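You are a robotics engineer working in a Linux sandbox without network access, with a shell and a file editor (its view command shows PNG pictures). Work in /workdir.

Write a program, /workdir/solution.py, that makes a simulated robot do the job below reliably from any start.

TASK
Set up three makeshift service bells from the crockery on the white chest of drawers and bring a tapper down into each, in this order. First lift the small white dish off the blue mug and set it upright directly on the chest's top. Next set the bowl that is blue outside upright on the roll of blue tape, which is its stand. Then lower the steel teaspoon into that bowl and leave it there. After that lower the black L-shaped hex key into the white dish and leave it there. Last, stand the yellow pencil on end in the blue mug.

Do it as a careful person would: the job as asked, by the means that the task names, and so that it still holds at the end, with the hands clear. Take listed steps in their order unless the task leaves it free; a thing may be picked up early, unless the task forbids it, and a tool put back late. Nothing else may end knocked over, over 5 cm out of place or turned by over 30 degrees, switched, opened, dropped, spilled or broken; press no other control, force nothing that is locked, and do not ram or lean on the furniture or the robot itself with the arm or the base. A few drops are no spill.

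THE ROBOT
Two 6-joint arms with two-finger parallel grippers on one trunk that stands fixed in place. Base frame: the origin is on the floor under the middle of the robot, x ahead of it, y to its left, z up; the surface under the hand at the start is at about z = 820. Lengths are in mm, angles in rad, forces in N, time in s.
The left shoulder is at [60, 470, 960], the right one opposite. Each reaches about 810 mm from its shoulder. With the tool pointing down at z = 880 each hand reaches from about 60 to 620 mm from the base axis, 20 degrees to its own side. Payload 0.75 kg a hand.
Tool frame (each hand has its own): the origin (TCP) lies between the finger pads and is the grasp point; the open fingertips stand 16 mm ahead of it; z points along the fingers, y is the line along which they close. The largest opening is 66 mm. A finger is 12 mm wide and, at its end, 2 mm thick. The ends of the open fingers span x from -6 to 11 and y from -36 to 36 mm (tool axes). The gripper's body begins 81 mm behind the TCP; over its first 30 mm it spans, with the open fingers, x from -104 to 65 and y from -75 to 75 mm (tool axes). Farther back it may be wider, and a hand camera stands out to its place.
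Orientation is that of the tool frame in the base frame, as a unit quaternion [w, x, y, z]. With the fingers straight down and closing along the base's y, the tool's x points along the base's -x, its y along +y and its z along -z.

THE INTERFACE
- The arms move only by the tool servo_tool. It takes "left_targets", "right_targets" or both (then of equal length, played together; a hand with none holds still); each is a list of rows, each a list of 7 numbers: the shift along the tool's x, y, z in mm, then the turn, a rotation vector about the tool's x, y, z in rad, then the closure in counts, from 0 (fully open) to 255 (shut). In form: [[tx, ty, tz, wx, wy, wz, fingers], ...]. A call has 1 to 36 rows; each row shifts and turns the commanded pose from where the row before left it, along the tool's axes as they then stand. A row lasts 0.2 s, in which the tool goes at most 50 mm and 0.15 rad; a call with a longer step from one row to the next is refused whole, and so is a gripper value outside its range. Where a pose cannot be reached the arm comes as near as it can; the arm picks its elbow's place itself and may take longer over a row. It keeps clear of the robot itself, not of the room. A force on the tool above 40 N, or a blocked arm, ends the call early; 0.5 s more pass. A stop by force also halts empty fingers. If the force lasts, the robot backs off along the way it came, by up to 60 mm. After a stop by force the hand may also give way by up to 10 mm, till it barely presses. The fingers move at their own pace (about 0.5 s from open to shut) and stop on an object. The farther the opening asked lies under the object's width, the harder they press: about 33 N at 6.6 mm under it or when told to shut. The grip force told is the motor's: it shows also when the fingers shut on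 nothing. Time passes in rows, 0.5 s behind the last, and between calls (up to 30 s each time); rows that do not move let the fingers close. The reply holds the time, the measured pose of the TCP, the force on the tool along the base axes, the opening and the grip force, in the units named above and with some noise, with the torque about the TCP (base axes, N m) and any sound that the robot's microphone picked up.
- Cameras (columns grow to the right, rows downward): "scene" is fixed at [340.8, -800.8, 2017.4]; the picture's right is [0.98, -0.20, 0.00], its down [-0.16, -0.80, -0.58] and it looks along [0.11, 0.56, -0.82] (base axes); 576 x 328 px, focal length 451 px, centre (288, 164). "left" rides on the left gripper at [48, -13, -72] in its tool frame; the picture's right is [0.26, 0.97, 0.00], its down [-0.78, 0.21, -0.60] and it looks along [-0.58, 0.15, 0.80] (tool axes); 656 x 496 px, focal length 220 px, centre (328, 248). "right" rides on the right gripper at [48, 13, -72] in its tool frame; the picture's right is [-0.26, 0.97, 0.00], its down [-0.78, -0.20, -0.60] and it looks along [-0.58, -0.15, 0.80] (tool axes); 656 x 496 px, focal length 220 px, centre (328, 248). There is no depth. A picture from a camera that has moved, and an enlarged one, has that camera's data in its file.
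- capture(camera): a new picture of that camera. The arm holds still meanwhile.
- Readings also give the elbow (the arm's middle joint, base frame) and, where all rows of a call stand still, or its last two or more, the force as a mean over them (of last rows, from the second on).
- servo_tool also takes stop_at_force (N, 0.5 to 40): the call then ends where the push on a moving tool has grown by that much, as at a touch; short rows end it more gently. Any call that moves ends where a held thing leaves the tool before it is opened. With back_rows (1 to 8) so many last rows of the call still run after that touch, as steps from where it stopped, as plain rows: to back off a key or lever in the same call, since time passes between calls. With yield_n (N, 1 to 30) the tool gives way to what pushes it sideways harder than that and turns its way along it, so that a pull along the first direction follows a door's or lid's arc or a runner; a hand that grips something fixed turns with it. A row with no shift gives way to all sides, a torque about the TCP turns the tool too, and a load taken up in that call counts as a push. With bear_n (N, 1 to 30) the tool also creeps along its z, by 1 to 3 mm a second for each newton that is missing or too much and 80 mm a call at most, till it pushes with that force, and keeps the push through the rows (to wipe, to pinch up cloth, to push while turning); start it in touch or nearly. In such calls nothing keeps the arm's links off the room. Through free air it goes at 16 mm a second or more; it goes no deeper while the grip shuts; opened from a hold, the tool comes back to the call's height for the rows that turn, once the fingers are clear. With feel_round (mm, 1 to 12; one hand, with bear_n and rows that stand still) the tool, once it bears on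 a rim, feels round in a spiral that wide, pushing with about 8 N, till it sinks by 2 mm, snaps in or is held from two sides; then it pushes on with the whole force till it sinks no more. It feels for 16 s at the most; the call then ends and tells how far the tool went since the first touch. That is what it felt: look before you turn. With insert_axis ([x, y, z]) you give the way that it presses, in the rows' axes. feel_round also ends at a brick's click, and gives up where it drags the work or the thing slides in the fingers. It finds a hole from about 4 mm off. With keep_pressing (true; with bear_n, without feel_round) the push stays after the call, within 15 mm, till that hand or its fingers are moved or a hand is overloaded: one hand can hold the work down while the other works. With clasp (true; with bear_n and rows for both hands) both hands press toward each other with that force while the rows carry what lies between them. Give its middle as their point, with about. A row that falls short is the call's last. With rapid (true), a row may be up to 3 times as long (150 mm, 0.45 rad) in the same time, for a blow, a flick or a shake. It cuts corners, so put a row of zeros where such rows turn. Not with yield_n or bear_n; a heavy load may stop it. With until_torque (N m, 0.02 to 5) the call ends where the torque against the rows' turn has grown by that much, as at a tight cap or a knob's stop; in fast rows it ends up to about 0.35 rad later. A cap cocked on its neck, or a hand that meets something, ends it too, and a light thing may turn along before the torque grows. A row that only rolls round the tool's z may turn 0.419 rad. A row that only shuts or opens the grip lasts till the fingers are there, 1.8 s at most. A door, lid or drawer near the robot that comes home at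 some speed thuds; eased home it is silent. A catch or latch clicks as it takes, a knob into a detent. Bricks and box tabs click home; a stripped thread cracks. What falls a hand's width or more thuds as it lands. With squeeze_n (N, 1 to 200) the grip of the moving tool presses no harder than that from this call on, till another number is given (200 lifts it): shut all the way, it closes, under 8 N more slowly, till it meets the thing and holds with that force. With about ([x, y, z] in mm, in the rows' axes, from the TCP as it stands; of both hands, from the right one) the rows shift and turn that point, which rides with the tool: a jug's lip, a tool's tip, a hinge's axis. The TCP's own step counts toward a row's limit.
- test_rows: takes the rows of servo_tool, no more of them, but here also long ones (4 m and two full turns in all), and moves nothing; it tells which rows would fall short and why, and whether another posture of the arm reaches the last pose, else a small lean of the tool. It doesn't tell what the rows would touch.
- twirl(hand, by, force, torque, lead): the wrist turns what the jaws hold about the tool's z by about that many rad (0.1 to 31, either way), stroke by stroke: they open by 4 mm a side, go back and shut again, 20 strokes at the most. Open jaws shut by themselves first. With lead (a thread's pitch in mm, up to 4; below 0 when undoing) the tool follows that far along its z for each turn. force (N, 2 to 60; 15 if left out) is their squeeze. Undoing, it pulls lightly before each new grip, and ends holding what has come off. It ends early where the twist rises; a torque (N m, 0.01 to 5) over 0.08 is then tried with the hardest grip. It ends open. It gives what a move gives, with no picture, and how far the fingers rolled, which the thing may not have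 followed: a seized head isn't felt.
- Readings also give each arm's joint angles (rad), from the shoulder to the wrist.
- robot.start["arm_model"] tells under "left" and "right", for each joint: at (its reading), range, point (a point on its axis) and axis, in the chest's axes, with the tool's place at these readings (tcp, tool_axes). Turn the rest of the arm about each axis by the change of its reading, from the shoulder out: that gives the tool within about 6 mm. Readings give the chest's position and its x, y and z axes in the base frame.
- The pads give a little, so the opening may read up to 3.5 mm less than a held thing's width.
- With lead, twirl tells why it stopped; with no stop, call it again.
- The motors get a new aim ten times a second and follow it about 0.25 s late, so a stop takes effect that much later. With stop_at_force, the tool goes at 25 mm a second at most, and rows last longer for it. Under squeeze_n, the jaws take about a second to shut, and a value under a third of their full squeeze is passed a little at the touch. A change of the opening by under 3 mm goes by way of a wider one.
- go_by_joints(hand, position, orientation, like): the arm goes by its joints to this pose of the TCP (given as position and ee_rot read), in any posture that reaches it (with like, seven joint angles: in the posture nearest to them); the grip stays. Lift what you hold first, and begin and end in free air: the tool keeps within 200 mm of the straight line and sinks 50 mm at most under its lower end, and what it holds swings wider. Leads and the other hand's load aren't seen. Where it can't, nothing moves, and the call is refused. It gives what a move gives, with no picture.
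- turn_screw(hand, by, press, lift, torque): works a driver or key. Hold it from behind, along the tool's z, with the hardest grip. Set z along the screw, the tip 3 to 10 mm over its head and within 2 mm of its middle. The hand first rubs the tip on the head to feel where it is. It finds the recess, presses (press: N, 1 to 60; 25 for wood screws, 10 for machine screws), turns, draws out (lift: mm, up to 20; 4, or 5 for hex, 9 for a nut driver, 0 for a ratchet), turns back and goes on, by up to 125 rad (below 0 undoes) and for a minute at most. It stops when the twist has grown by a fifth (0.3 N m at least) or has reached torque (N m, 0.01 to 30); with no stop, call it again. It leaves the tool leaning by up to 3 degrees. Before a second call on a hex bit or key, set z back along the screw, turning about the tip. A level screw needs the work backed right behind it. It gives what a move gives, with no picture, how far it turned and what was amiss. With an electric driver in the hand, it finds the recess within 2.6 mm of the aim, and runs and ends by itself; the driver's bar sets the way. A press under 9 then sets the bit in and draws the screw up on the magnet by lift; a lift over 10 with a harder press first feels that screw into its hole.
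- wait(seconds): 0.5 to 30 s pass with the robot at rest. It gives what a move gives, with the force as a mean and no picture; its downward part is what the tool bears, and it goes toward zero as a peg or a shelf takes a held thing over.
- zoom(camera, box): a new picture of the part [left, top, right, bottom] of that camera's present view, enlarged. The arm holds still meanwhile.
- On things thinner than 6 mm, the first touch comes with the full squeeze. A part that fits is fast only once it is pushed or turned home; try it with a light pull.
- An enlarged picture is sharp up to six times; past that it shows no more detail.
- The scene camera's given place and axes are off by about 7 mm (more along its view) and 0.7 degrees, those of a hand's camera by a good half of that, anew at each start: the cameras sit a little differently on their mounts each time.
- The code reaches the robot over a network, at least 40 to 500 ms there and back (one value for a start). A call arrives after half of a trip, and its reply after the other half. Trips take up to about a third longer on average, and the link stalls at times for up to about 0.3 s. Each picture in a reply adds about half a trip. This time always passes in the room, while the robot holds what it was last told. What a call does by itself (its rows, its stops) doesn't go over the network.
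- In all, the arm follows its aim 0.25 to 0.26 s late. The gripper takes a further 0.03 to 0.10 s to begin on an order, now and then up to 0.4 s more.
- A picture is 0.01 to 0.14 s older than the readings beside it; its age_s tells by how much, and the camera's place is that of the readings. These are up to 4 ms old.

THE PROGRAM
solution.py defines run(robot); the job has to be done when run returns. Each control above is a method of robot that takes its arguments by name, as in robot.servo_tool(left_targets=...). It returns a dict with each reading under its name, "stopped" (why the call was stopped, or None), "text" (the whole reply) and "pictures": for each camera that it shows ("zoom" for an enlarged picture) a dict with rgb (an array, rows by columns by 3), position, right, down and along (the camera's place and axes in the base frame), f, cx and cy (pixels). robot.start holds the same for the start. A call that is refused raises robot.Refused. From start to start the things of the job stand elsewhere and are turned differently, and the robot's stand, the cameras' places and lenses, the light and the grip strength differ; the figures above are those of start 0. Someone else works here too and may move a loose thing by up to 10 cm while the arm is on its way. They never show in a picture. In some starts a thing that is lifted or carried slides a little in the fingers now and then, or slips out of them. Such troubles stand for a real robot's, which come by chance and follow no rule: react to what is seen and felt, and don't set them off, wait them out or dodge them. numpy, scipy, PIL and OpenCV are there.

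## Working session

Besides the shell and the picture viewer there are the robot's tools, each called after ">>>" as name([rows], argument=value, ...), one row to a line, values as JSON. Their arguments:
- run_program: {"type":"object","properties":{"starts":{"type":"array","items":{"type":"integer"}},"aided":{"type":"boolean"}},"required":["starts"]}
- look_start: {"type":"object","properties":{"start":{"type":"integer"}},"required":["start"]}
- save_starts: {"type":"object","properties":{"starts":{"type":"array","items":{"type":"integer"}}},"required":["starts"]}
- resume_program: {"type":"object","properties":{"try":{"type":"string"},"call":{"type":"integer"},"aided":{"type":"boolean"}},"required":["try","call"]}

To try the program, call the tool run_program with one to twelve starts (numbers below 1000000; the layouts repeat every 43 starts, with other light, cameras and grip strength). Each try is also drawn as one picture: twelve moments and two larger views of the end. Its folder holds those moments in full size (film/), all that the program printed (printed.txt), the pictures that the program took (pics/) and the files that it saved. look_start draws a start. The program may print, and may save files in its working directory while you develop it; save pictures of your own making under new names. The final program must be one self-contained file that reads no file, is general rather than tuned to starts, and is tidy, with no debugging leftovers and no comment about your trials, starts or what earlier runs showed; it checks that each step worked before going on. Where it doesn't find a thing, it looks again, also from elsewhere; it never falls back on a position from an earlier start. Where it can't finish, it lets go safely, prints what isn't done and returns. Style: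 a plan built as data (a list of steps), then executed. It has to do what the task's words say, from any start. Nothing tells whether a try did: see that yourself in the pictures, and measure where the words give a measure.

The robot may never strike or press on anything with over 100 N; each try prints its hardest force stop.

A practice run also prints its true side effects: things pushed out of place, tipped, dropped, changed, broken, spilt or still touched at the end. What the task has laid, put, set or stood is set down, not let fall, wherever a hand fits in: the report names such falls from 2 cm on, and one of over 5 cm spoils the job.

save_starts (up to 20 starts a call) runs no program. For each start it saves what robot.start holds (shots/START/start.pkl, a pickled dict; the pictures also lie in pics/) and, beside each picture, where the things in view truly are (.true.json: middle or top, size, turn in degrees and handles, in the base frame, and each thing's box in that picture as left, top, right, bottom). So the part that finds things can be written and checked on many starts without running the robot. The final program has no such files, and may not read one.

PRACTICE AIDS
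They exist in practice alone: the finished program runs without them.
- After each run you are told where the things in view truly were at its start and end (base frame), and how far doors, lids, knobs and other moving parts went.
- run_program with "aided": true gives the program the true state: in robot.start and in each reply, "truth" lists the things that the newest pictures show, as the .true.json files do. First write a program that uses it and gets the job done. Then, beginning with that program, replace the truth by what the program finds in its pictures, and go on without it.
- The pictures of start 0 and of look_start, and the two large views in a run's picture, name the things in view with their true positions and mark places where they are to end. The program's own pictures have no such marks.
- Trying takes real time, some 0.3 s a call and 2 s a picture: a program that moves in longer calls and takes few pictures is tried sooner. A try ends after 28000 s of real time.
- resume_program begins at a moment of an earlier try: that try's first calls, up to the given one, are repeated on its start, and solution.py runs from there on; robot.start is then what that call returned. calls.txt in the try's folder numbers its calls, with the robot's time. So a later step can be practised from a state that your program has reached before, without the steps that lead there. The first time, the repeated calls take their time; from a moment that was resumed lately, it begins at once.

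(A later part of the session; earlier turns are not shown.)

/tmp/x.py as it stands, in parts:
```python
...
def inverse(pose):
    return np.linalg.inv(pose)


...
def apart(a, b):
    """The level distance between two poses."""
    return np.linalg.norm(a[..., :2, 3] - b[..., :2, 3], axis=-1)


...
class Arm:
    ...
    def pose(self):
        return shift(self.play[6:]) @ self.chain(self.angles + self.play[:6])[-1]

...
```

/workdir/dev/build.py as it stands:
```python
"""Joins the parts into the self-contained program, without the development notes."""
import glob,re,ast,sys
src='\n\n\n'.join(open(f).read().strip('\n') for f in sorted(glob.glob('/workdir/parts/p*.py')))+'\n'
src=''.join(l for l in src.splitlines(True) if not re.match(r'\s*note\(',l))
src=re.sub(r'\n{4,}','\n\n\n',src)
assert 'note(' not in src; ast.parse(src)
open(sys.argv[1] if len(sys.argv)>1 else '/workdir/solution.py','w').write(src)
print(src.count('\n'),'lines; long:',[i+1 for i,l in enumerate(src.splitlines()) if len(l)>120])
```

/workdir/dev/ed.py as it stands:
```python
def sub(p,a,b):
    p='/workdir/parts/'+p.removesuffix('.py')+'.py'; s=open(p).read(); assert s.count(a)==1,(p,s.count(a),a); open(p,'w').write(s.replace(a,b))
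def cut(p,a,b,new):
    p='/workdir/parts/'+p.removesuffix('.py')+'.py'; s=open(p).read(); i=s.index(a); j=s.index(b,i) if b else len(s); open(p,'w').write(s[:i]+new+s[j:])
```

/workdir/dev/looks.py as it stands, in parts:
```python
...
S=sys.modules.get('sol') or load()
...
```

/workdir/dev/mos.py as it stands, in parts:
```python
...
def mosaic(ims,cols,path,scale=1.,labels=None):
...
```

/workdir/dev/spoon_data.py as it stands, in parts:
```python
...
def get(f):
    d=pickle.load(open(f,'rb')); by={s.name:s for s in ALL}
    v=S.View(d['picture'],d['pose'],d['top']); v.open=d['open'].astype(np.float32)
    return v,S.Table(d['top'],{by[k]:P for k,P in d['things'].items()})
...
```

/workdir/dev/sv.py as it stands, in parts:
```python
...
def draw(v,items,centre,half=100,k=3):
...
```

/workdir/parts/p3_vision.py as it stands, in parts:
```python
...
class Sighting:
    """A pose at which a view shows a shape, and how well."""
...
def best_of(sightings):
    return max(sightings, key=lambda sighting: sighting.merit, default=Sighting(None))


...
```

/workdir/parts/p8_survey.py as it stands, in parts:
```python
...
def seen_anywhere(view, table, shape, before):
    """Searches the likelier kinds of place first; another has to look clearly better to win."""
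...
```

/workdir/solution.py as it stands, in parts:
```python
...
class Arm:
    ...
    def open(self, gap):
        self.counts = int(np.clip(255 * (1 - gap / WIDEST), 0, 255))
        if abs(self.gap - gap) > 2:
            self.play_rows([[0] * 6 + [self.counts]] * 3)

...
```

```bash
cd /workdir; cat parts/p6_plan.py; cat out/e2e_old.txt
```

```text
# ---------------------------------------------------------------- planning

def lying(shape, pose):
    """The frame in which the shape's grasps are given; a slim thing's is rolled till its z points most nearly up."""
    if isinstance(shape, Round):
        return pose
    axis = shift(0, 0, shape.spine[0, 2])
    return pose @ axis @ turn("x", np.arctan2(-pose[2, 1], pose[2, 2])) @ inverse(axis)


def grasps(shape):
    """Tool poses that grip the shape, and what speaks against each."""
    if isinstance(shape, Round):
        rows = [(heading, side, *grip) for heading, side, grip in product(range(0, 360, 15), (1, -1), shape.grips)]
        heading, side, radius, height, flare, tilt = np.array(rows).T
        skew = 0.3 * side * (shape.height - height) * np.tan(tilt * DEG) / shape.radius
        wall = turn("z", heading * DEG) @ shift(radius, 0, height) @ turn("z", skew) @ turn("y", flare * DEG)
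        poses = wall @ turn("z", side * np.pi / 2) @ turn("y", np.pi + tilt * DEG)
        return poses @ shift(-FINGERTIP), (tilt / 45) ** 2 + (tilt / 42) ** 8
    along, side, tilt = np.array(list(product(shape.holds, (0, np.pi), shape.tilts))).T
    poses = shift(along, 0, 5 * abs(np.sin(tilt * DEG))) @ turn("z", side) @ turn("y", np.pi + tilt * DEG)
    return poses @ shift(-FINGERTIP), (tilt / 45) ** 2


def crowding(gap):
    return np.where(gap > 3, ((30 - np.minimum(gap, 30)) / 20) ** 3, np.inf)


def hand_gap(table, arm, poses, opening, gripped=()):
    """The least gap that the arm leaves at each pose; the fingers may touch the top and what is gripped."""
    body = np.concatenate([place_balls(poses, arm.body), arm.links(poses)], -2)
    fingers = place_balls(poses, finger_balls(opening))
    return np.minimum(table.clearance(body, gripped[:1]) - 3, table.clearance(fingers, gripped, floor=not gripped) + 6)


def shaft_gap(table, arm, poses, opening, shape, heights=(0, 30, 70)):
    """The least gap that the arm leaves on its way straight down to each pose, where it grips the shape."""
    return np.min([hand_gap(table, arm, arm.raised(poses, height), opening, (shape,)) for height in heights], 0)


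def slides(table, arm, shape, poses):
    """For each grasp, the pose to which the hand draws the shape along the top till it can lift it, and the cost."""
    excess = np.maximum(arm.leverage(poses) - shape.leverage, 0)
    if not excess.any():
        return poses, excess
    inward = -unit(arm.wrist(poses) * [1, 1, 0])
    ways = np.array([inward @ turn("z", angle)[:3, :3] / np.cos(angle) for angle in (0, 0.7, -0.7)])
    ways *= excess[:, None] / 2
    ends = shift(ways) @ poses
    room = table.clearance(place_balls(shift(ways) @ table.things[shape], shape.balls), (shape,), floor=False)
    costs = crowding(np.minimum(room, hand_gap(table, arm, ends, shape.opening, (shape,))))
    costs = np.where(excess > 0, costs + np.linalg.norm(ways, axis=-1) / 40, 0)
    return ends[costs.argmin(0), np.arange(len(poses))], costs.min(0)


def pick_costs(table, arm, shape, poses):
    costs = arm.strain(poses)
    able = np.isfinite(costs)
    ends, sliding = slides(table, arm, shape, poses[able])
    costs[able] += crowding(shaft_gap(table, arm, poses[able], shape.opening, shape)) + sliding
    costs[able] += arm.strain(arm.raised(ends, 60), shape.leverage + 20) / 4
    return costs


def best_release(table, arm, shape, holds, hold_costs, goal, slack=0):
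    """The cheapest pair of a hold (the shape's pose in the tool frame) and one of the goal's poses."""
    poses = goal.poses[:, None] @ inverse(holds)
    costs = hold_costs + goal.costs[:, None] + arm.strain(poses, shape.leverage, slack)
    costs += arm.strain(arm.raised(poses, goal.approach)) / 4 + ramp(np.pi - lean(poses), 45 * DEG, 95 * DEG)
    costs[poses[..., 2, 3] < goal.lowest] = np.inf
    order, best = np.argsort(costs, axis=None), (np.inf, None, None)
    for batch in np.split(order, np.arange(100, len(order), 100)):
        batch = batch[costs.flat[batch] < best[0]]
        if not len(batch):
            break
        gaps = shaft_gap(table, arm, poses.reshape(-1, 4, 4)[batch], shape.opening, shape)
        totals = costs.flat[batch] + crowding(gaps)
        if totals.min() < best[0]:
            best = (totals.min(), *np.unravel_index(batch[totals.argmin()], costs.shape))
    return best


@dataclass
class Goal:
    poses: np.ndarray       # where the thing may be let go
    costs: np.ndarray
    approach: float = 30.0  # these three are as in a Step, but `lowest` is a height in the base frame
    beyond: float = 14.0
    lowest: float = TOP


@dataclass
class Move:
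    cost: float
    arm: Arm = None
    grasp: np.ndarray = None    # the tool's pose
    end: np.ndarray = None      # the thing's pose
    spot: np.ndarray = None     # the place on the top, if it is set down there


HEADINGS = turn("z", np.arange(24) * 15 * DEG)


def on_top(table, shape, spot):
    """The poses in which the shape lies free on the top at the spot."""
    poses = (shift(spot) @ HEADINGS[:, None] @ shape.faces).reshape(-1, 4, 4)
    balls = place_balls(poses, shape.balls)
    room = table.clearance(balls, (shape,), floor=False)
    margin = table.margin(balls[..., :3]).min(1)
    return Goal(poses, crowding(room - 4) + crowding(margin + 5) / 2)


def pitched(rows):
    """Poses of a thing in the frame of its support, good at any heading, from rows of (pitch in degrees, x, y, z)."""
    pitch, x, y, z = np.array(list(rows), float).T
    return shift(x, y, z) @ turn("y", pitch * DEG)


def into(table, step):
    """The poses in which a step's thing rests on or in its support."""
    seats = (pitched(step.seats) @ step.thing.faces[:, None]).reshape(-1, 4, 4)
    poses = (shift(table.things[step.support][:3, 3]) @ HEADINGS[:, None] @ seats).reshape(-1, 4, 4)
    return Goal(poses, np.resize(list(step.seats.values()), len(poses)), step.approach, step.beyond,
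                table.things[step.support][2, 3] + step.lowest)


def picks(table, arm, shape):
    """The grasps that the arm can make, as tool poses, and their costs."""
    poses, costs = grasps(shape)
    poses = lying(shape, table.things[shape]) @ poses
    costs = costs + pick_costs(table, arm, shape, poses) + 0.8 * table.failures(poses)
    return poses[np.isfinite(costs)], costs[np.isfinite(costs)]


def direct_move(table, arms, shape, goal, options=None):
    """The cheapest move that takes the shape to the goal with one grasp."""
    best = Move(np.inf)
    for arm in arms:
        poses, costs = options[arm] if options else picks(table, arm, shape)
        if len(poses) and costs.min() < best.cost:
            holds = inverse(poses) @ table.things[shape]
            cost, end, grasp = best_release(table, arm, shape, holds, costs, goal)
            if cost < best.cost:
                best = Move(cost, arm, poses[grasp], goal.poses[end])
    return best


def free_spots(table, shape, arms, needs):
    """Places on the top with room for the shape, roomy ones first and those in reach of the arms, as each is needed."""
    radius = shape.radius if isinstance(shape, Round) else 20
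    spots = level_grid(table.top[:3, 3], HALF_TOP, 10) + TOP * UP
    spots = spots[table.margin(spots) > radius + 3]
    columns = spots[:, None] + np.array([3, 20, 45, 65])[:, None] * UP
    room = np.min([other.distance(place(inverse(pose), columns)).min(1) - radius
                   for other, pose in table.things.items() if other is not shape], 0)
    costs = crowding(room - 4) + ramp(-room, -70, -30) / 2 + ramp(-table.margin(spots), -shape.radius - 25, -radius)
    for arm, need in zip(arms, needs):
        costs += 4 * need * np.maximum((apart(shift(spots), shift(arm.shoulder)) - 540) / 260, 0) ** 2
    while np.isfinite(costs.min()):
        spot = spots[costs.argmin()]
        costs[abs(spots - spot).max(1) < 35] = np.inf
        yield spot


def moves_to_top(table, arms, shape, sharing):
    """Moves that set the shape on the top. With `sharing` at 1, both arms should reach it there alike."""
    options = {arm: picks(table, arm, shape) for arm in arms}
    least = [options[arm][1].min(initial=np.inf) for arm in arms]
    if np.isfinite(min(least)):
        needs = [1 if cost == min(least) else sharing for cost in least]
        for spot in islice(free_spots(table, shape, arms, needs), 30):
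            move = direct_move(table, arms, shape, on_top(table, shape, spot), options)
            if move.arm:
                move.spot = spot
                yield move


RELAY = 1.5     # the cost of setting a thing down in between


def next_move(table, arms, step):
    """The move that does the step, or the first of two where the thing has to change hands or be gripped anew."""
    goal = into(table, step)
    best = direct_move(table, arms, step.thing, goal)
    if best.cost > RELAY:
        for count, first in enumerate(moves_to_top(table, arms, step.thing, 1)):
            if first.cost + RELAY < best.cost:
                first.cost += RELAY + direct_move(table.changed(step.thing, first.end), arms, step.thing, goal).cost
                best = min(best, first, key=lambda move: move.cost)
            if best.cost < RELAY + count / 2:
                break
    return best


def with_later_steps(table, arms, move, step, later):
    """The cost of a move and of the later steps as they would follow it."""
    table, cost = table.changed(step.thing, move.end), move.cost
    for step in later:
        if step.thing in table.things and step.support in table.things:
            cost += min(next_move(table, arms, step).cost, 30)
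            table = table.changed(step.thing, into(table, step).poses[0])
    return cost


def choose_move(table, arms, step, later):
    if step.support is not CHEST:
        return next_move(table, arms, step)
    moves = islice(moves_to_top(table, arms, step.thing, 0.25), 10)
    return min(moves, key=lambda move: with_later_steps(table, arms, move, step, later), default=Move(np.inf))


def best_sweep(table, arms, shape):
    """A stroke of the shut fingers that pushes a hemmed-in slim thing into the open: the arm and its two poses."""
    frame, best = lying(shape, table.things[shape]), (np.inf, None, None, None)
    along, tilt, roll, spin = np.array(list(product((-0.75, -0.4, 0, 0.35), (-25, 0, 25), (0, 20, 35), range(4)))).T
    for arm, side in product(arms, (1, -1)):
        stroke = shift(60 * side * frame[:3, 1])
        firsts = frame @ shift(along * shape.radius, -(13 + roll / 6) * side, 0) @ turn("x", -side * roll * DEG)
        firsts = firsts @ turn("y", np.pi + tilt * DEG) @ turn("z", spin * np.pi / 2) @ shift(-FINGERTIP)
        way = np.array([firsts @ shift(0, 0, -back) for back in (0, 30, 60, 100)] + [stroke @ firsts])
        balls = place_balls(stroke @ table.things[shape], shape.balls)
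        room = min(table.clearance(balls, (shape,), floor=False), table.margin(balls[:, :3]).min() - 20)
        costs = arm.strain(way).max(0) + crowding(hand_gap(table, arm, way, 0, (shape,)).min(0)) + crowding(room)
        costs += along ** 2 + (roll / 25) ** 2 + table.failures(firsts)
        if costs.min() < best[0]:
            best = costs.min(), arm, way[0, costs.argmin()], way[-1, costs.argmin()]
    return best[1:]


def path_gap(table, arm, poses):
    """The least gap that the arm and its load leave on the way through the poses."""
    angles = arm.solve(np.array(poses))
    way = arm.chain(np.vstack([np.linspace(a, b, int(abs(b - a).max() / 0.04) + 2)
                               for a, b in zip(angles, angles[1:])]))[-1]
    if arm.load is None:
        return hand_gap(table, arm, way, arm.gap).min()
    shape, hold = arm.load
    return min(hand_gap(table, arm, way, arm.gap, (shape,)).min(),
               table.clearance(place_balls(way @ hold, shape.balls), (shape,)).min())


def aside(table, arm, eye, point):
    """A pose near the arm's own in which arm and load leave open the line of sight from the eye to the point."""
    shape, hold = arm.load
    poses = shift(np.vstack([around(radius, 25, 12) for radius in (90, 160)])) @ arm.pose
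    balls = np.concatenate([place_balls(poses, arm.body), arm.links(poses), place_balls(poses @ hold, shape.balls)], -2)
    gaps = (to_polyline(balls[..., :3], np.array([eye, point])) - balls[..., 3]).min(-1)
    costs = arm.strain(poses, shape.leverage) + 3 * abs(arm.solve(poses) - arm.angles).max(-1)
    costs += crowding(np.array([path_gap(table, arm, [pose, pose]) for pose in poses])) - np.minimum(gaps, 70) / 10
    return poses[costs.argmin()] if np.isfinite(costs.min()) else arm.pose


def route(table, arm, end):
    """Poses that lead to the end over the things, and no higher than that takes."""
    start = arm.pose
    ends_gap = min(path_gap(table, arm, [pose, pose]) for pose in (start, end))
    routes = []
    for height in np.arange(min(start[2, 3], end[2, 3]), TOP + 400, 20):
        poses = [arm.raised(pose, height - pose[2, 3]) for pose in (start, end) if height > pose[2, 3]] + [end]
        routes.append((min(path_gap(table, arm, [start] + poses), 28, ends_gap - 3), -height, poses))
        if routes[-1][0] == min(28, ends_gap - 3):
            break
    return max(routes, key=lambda entry: entry[:2])[2]
```

```bash
cd /workdir; for i in $(seq 1 56); do [ -f /tmp/bash_jobs.1000/cf58080aa5b0/rc ] && break; sleep 10; done; cat out/e2e_new.txt; echo; cat out/e2e_old.txt
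```

```text
scene 87 unseen 1 reversed 1 off 5 along p50/90 [1.5 6.9] across [4.7 6.9] q p5/50 [49.8 68.5]
    [('scene_027_start29', [378.4, 323.3, 37.1, 0.5]), ('scene_028_start29', [378.4, 323.2, 37.2, 0.5]), ('scene_029_start58', [-545.1, 123.8, 5.7, 0.5]), ('scene_032_start29', [378.2, 323.1, 36.9, 0.5]), ('scene_034_start101', [-544.1, 85.1, 19.8, 0.6]), ('scene_034_start103', [-3.3, -9.9, 9.8, 0.4]), ('scene_035_start109', [91.5, 472.8, -97.5, 0.5])]
scene beyond 87 unseen 0 reversed 1 off 5 along p50/90 [1.9 8.1] across [4.7 6.7] q p5/50 [53.4 70.6]
close 80 unseen 0 reversed 0 off 0 along p50/90 [1.6 5.1] across [0.6 3.9] q p5/50 [54.8 69.3]
    []
close reversed 80 unseen 0 reversed 5 off 3 along p50/90 [ 2.9 10. ] across [0.6 3.4] q p5/50 [56.1 69.4]

scene 87 unseen 0 reversed 1 off 1 along p50/90 [1.5 6.4] across [3.7 6.7] q p5/50 [61.5 73.5]
    [('scene_034_start95', [-15.9, 1.7, -7.2, 0.6]), ('scene_035_start109', [-0.7, -2.2, -171.2, 0.5])]
scene beyond 87 unseen 1 reversed 1 off 8 along p50/90 [ 2.7 12.9] across [4.  6.8] q p5/50 [62.4 75.1]
close 80 unseen 0 reversed 0 off 1 along p50/90 [2.1 5.3] across [0.8 4. ] q p5/50 [65.8 74.1]
    [('close_029_start49_100', [20.4, -2.3, -2.7, 0.7])]
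close reversed 80 unseen 0 reversed 64 off 0 along p50/90 [3.4 8.5] across [0.4 4.1] q p5/50 [69.4 80. ]
```

```bash
cd /workdir; cat dev/spoon_data.py; cat dev/t151c.py; ls out/sp | wc -l
```

```text
"""Caches views of the lying spoon with its true pose."""
import os; os.environ['OMP_NUM_THREADS']='1'; os.environ['OPENBLAS_NUM_THREADS']='1'
import sys; sys.path.insert(0,'/workdir/dev')
from looks import *; import sv, pickle, glob
from multiprocessing import Pool
cv2.setNumThreads(1)
def save(name,v,t):
    pickle.dump(dict(picture=dict(rgb=v.rgb,f=v.f,cx=v.centre[0]+.5,cy=v.centre[1]+.5),pose=v.pose,open=v.open.astype(np.uint8),top=t.top,things={s.name:P for s,P in t.things.items()}),open(f'/workdir/out/sp/{name}.pkl','wb'))
def one(run):
    try:
        d,C=calls(run); T={t['name']:t for t in C[0][3]['truth']}; t=true_table(T)
        for n,v,cam in sv.views(S,run,[]):
            # the map's frame lies a little off the true one: take the offset from the round things
            if S.SPOON in t.things:
                offs=[(x.pose-t.things[s])[:3,3] for s in (S.TAPE,S.BOWL,S.KEY) for x in [S.seen_near(v,t,s,t.things[s],20)] if x.quality>.7]
                o=S.shift(np.mean(offs,0)*[1,1,0]); save(f'scene_{run}',v,S.Table(cam.top,{s:o@P for s,P in t.things.items()}))
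        ns=[int(l.split()[0]) for l in open(d+'/notes.txt') if ' find spoon' in l][:2]
        for n,a,v,t,T in looks(run):
            if n in ns and S.SPOON in t.things and t.things[S.SPOON][2,3]<825: save(f'close_{run}_{n}',v,t)
            if n>=max(ns,default=0): break
    except Exception as e: print(run,repr(e))
def get(f):
    d=pickle.load(open(f,'rb')); by={s.name:s for s in ALL}
    v=S.View(d['picture'],d['pose'],d['top']); v.open=d['open'].astype(np.float32)
    return v,S.Table(d['top'],{by[k]:P for k,P in d['things'].items()})
if __name__=='__main__':
    runs=[os.path.basename(d) for k in('026','027','028','029','030','032','033','034','035','036','038') for d in sorted(glob.glob(f'/workdir/runs/{k}_*')) if os.path.exists(d+'/calls.pkl')]
    print(len(runs)); list(Pool(2).imap(one,runs))
import sys; sys.path.insert(0,'/workdir/dev')
from looks import *; import sv,pickle
keep=pickle.load(open('out/k151.pkl','rb')); by={s.name:s for s in ALL}
def show(tag,x): print(tag,'%.2f(%.2f/%.2f/%.2f) merit %.2f'%(x.quality,x.support,x.share,x.colour,x.merit),x.pose is not None and (x.pose[:3,3],round(np.degrees(np.arctan2(x.pose[1,0],x.pose[0,0])))))
ims=[]
for n,v,cam in sv.views(S,'040_start151',[306,317,339]):
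    if n<300: continue
    t=S.Table(keep[n][0],{by[k]:p for k,p in keep[n][1].items()}); t.things.pop(S.SPOON)
    x=S.seen_anywhere(v,t,S.SPOON,S.Sighting(None)); show(n,x); ims.append(sv.draw(v,[(S.SPOON,x.pose)],(350,30,820),80,4))
f=Fake(); f.start=pickle.load(open('shots/151/start.pkl','rb')); a=S.Arm(f,'left'); given=a.mount.copy()
for n,k in((311,306),(321,317),(324,317),(344,339),(348,339),(391,386)):
    p=sv.picture(f'runs/040_start151/pics/{n}_left.png'); f.capture=lambda camera:{'pictures':{'left':p}}
    a.angles=a.solve(S.camera_pose(p)@S.inverse(given)); a.gap=66
    t=S.Table(keep[k][0],{by[k]:p for k,p in keep[k][1].items()}); v=a.view(t.top)
    for _ in range(2): a.locate(v,S.Table(t.top,{s:P for s,P in t.things.items() if s is not S.SPOON}).landmarks(v))
    if n==391: t.things.pop(S.SPOON); x=S.seen_anywhere(v,t,S.SPOON,S.Sighting(None))
    else: show('  near',S.seen_close(v,t,S.SPOON,t.things[S.SPOON])); x=S.seen_again(v,t,S.SPOON)
    show(n,x); ims.append(draw(v,[(S.SPOON,x.pose)]))
mosaic(ims,3,'out/s151b.png',.9)
247
```

```bash
cd /workdir; cat > dev/t_fp.py <<'E'
from spoon_data import *
ims=[]
for n in ('scene_027_start29','scene_029_start58','scene_034_start101','scene_034_start103','scene_035_start109','scene_034_start95'):
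    v,t=get(f'/workdir/out/sp/{n}.pkl'); P=t.things.pop(S.SPOON)
    log=[]; old=S.fit
    def fit(*a,**k):
        x=old(*a,**k)
        if a[1] is S.SPOON: log.append(x)
        return x
    S.fit=fit
    x=S.seen_anywhere(v,t,S.SPOON,S.Sighting(None)); S.fit=old
    print(n)
    for y in log:
        D=S.inverse(P)@y.pose; print('   ',D[:3,3].round(0),round(np.degrees(np.arctan2(D[1,0],D[0,0]))),'q %.2f (%.2f/%.2f/%.2f) merit %.2f'%(y.quality,y.support,y.share,y.colour,y.merit),'<<' if y.pose is x.pose else '')
    ims.append(sv.draw(v,[(S.SPOON,x.pose)],x.pose[:3,3],100,2.5))
mosaic(ims,3,'/workdir/out/fp.png',.9)
E
cd dev && python t_fp.py
```

```text
scene_027_start29
    [-2. -1. -0.] 1 q 0.73 (0.74/0.76/0.75) merit 0.31 
    [-3. -5.  0.] 6 q 0.59 (0.80/0.60/0.56) merit 0.20 
    [-2. -1. -0.] 1 q 0.73 (0.74/0.76/0.74) merit 0.31 
    [378. 323.  -0.] 37 q 0.50 (0.54/1.00/0.69) merit 0.37 <<
    [ 105. -121.   48.] 13 q 0.58 (0.63/1.00/0.70) merit 0.31 
    [ 116. -134.   48.] 56 q 0.61 (0.74/1.00/0.62) merit 0.27 
    [ 124. -143.   42.] 69 q 0.26 (0.44/1.00/0.45) merit 0.14 
    [ 109. -123.   45.] 28 q 0.26 (0.57/1.00/0.34) merit 0.12 
scene_029_start58
    [ 6. -1.  0.] 0 q 0.46 (0.57/0.90/0.61) merit 0.26 
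    [ 0. -5.  0.] -4 q 0.67 (0.68/0.81/0.73) merit 0.29 
    [-545.  124.   -0.] 6 q 0.46 (0.47/1.00/0.74) merit 0.35 <<
    [-536.  161.   -0.] -34 q 0.41 (0.57/1.00/0.54) merit 0.24 
scene_034_start101
    [-544.   85.    0.] 20 q 0.53 (0.58/1.00/0.68) merit 0.37 
    [ 5.  4. -0.] 0 q 0.68 (0.81/0.93/0.63) merit 0.32 
    [-479.   85.   -0.] 178 q 0.37 (0.44/1.00/0.64) merit 0.29 
    [-544.   85.   -0.] 20 q 0.57 (0.62/1.00/0.68) merit 0.38 <<
    [ 37. 237.  48.] -158 q 0.21 (0.39/0.79/0.41) merit 0.05 
    [ 37. 229.  48.] -168 q 0.18 (0.33/0.84/0.40) merit 0.06 
    [ 18. 229.  48.] -177 q 0.31 (0.48/1.00/0.48) merit 0.11 
scene_034_start103
    [ 0. -7. -0.] 7 q 0.49 (0.68/1.00/0.53) merit 0.32 
    [ -3. -10.   0.] 10 q 0.44 (0.50/1.00/0.66) merit 0.37 <<
    [-243.  567.    0.] 113 q 0.45 (0.45/0.79/0.82) merit 0.29 
    [-34. -14.  -0.] 2 q 0.34 (0.44/0.79/0.59) merit 0.27 
    [154.   1.  48.] 32 q 0.27 (0.49/1.00/0.41) merit 0.08 
scene_035_start109
    [ 91. 473.  -0.] -98 q 0.52 (0.52/1.00/0.84) merit 0.37 <<
    [-1. -2. -0.] -171 q 0.59 (0.59/0.50/0.81) merit 0.18 
    [ 91. 468.   0.] -89 q 0.38 (0.43/1.00/0.66) merit 0.25 
    [  0. -12.   0.] 178 q 0.46 (0.46/0.48/0.83) merit 0.17 
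    [179. -78.  51.] 53 q 0.23 (0.73/1.00/0.24) merit 0.10 
    [230. -81.  42.] 133 q 0.21 (0.40/0.83/0.39) merit 0.08 
    [185. -83.  51.] 73 q 0.04 (0.26/1.00/0.13) merit 0.03 
    [231. -69.  43.] 154 q 0.24 (0.45/0.83/0.40) merit 0.07 
scene_034_start95
    [-11.  -5.  -0.] -1 q 0.56 (0.56/1.00/0.74) merit 0.34 <<
    [-0.  2. -0.] 1 q 0.61 (0.73/0.86/0.63) merit 0.31 
    [0. 0. 0.] 169 q 0.53 (0.55/0.76/0.73) merit 0.28 
    [-16.   2.  -0.] -7 q 0.62 (0.62/0.90/0.74) merit 0.32 
    [-220. -340.   48.] 15 q 0.26 (0.56/1.00/0.35) merit 0.09 
```

View /workdir/out/fp.png

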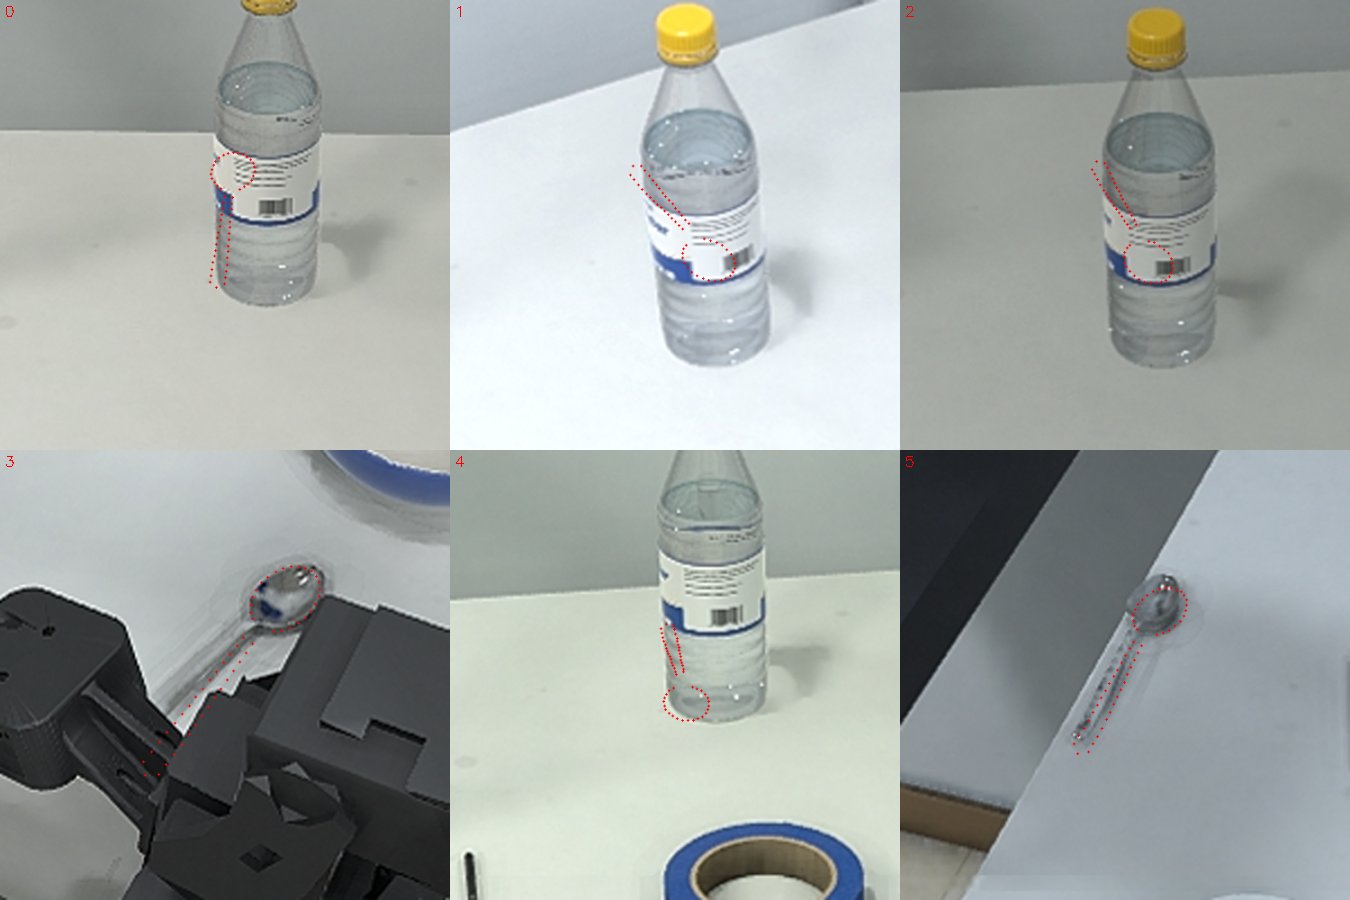

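```bash
cd /workdir; cp -r parts bak/parts_i; python - <<'E'
import sys; sys.path.insert(0,'dev')
from ed import sub
sub('p3_vision','''def best_of(sightings):
    return max(sightings, key=lambda sighting: sighting.merit, default=Sighting(None))
''','''def best_of(sightings):
    """The best quality tells where a thing is; among the good sightings there, merit tells how it lies."""
    sightings = list(sightings)
    best = max(sightings, key=lambda seen: seen.quality, default=Sighting(None))
    rivals = [seen for seen in sightings if seen.quality > 0.7 * best.quality and apart(seen.pose, best.pose) < 80]
    return max(rivals, key=lambda seen: seen.merit, default=best)
''')
E
cd dev; (timeout 570 python t151c.py) 2>&1 | tail -20
```

```text
Traceback (most recent call last):
  File "/workdir/dev/t151c.py", line 3, in <module>
    keep=pickle.load(open('out/k151.pkl','rb')); by={s.name:s for s in ALL}
                     ~~~~^^^^^^^^^^^^^^^^^^^^^
FileNotFoundError: [Errno 2] No such file or directory: 'out/k151.pkl'
```

```bash
cd /workdir; (timeout 570 python dev/t151c.py) 2>&1 | tail -20
```

```text
306 0.75(0.75/1.00/0.84) merit 0.44 (array([353.3,  37.3, 820. ]), 40)
317 0.78(0.78/1.00/0.84) merit 0.44 (array([353.3,  37.3, 820. ]), 40)
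339 0.70(0.70/0.97/0.82) merit 0.39 (array([347.7,  36.5, 820. ]), 53)
  near 0.62(0.62/0.72/0.82) merit 0.25 (array([326.6,  19.3, 820. ]), -134)
311 0.57(0.57/1.00/1.97) merit 0.39 (array([351.1,  46.8, 820.2]), 48)
  near 0.59(0.59/0.74/1.08) merit 0.26 (array([327. ,  18.2, 819.9]), -131)
321 0.70(0.70/0.84/1.72) merit 0.39 (array([350.8,  43. , 820.1]), 44)
  near 0.44(0.44/0.74/0.82) merit 0.19 (array([328.9,  25.2, 820. ]), -132)
324 0.71(0.71/0.90/2.06) merit 0.41 (array([351.8,  43.4, 819.6]), 44)
  near 0.65(0.65/0.59/1.50) merit 0.23 (array([313.1,   8. , 820. ]), -132)
344 0.70(0.70/0.60/1.70) merit 0.26 (array([341.1,  35.7, 820. ]), 46)
  near 0.52(0.52/0.55/1.08) merit 0.21 (array([318.9,  14. , 820. ]), -132)
348 0.52(0.52/0.55/1.08) merit 0.21 (array([318.9,  14. , 820. ]), -132)
391 0.57(0.57/0.41/0.85) merit 0.14 (array([725. , 282.1, 820. ]), 109)
```

```bash
cd /workdir/dev; timeout 1500 python spoon_e2e.py > ../out/e2e_new2.txt 2>&1; cat ../out/e2e_new2.txt
```

```text
Still running in the background as job /tmp/bash_jobs.1000/62c3427c0668 (pid 12018).
```

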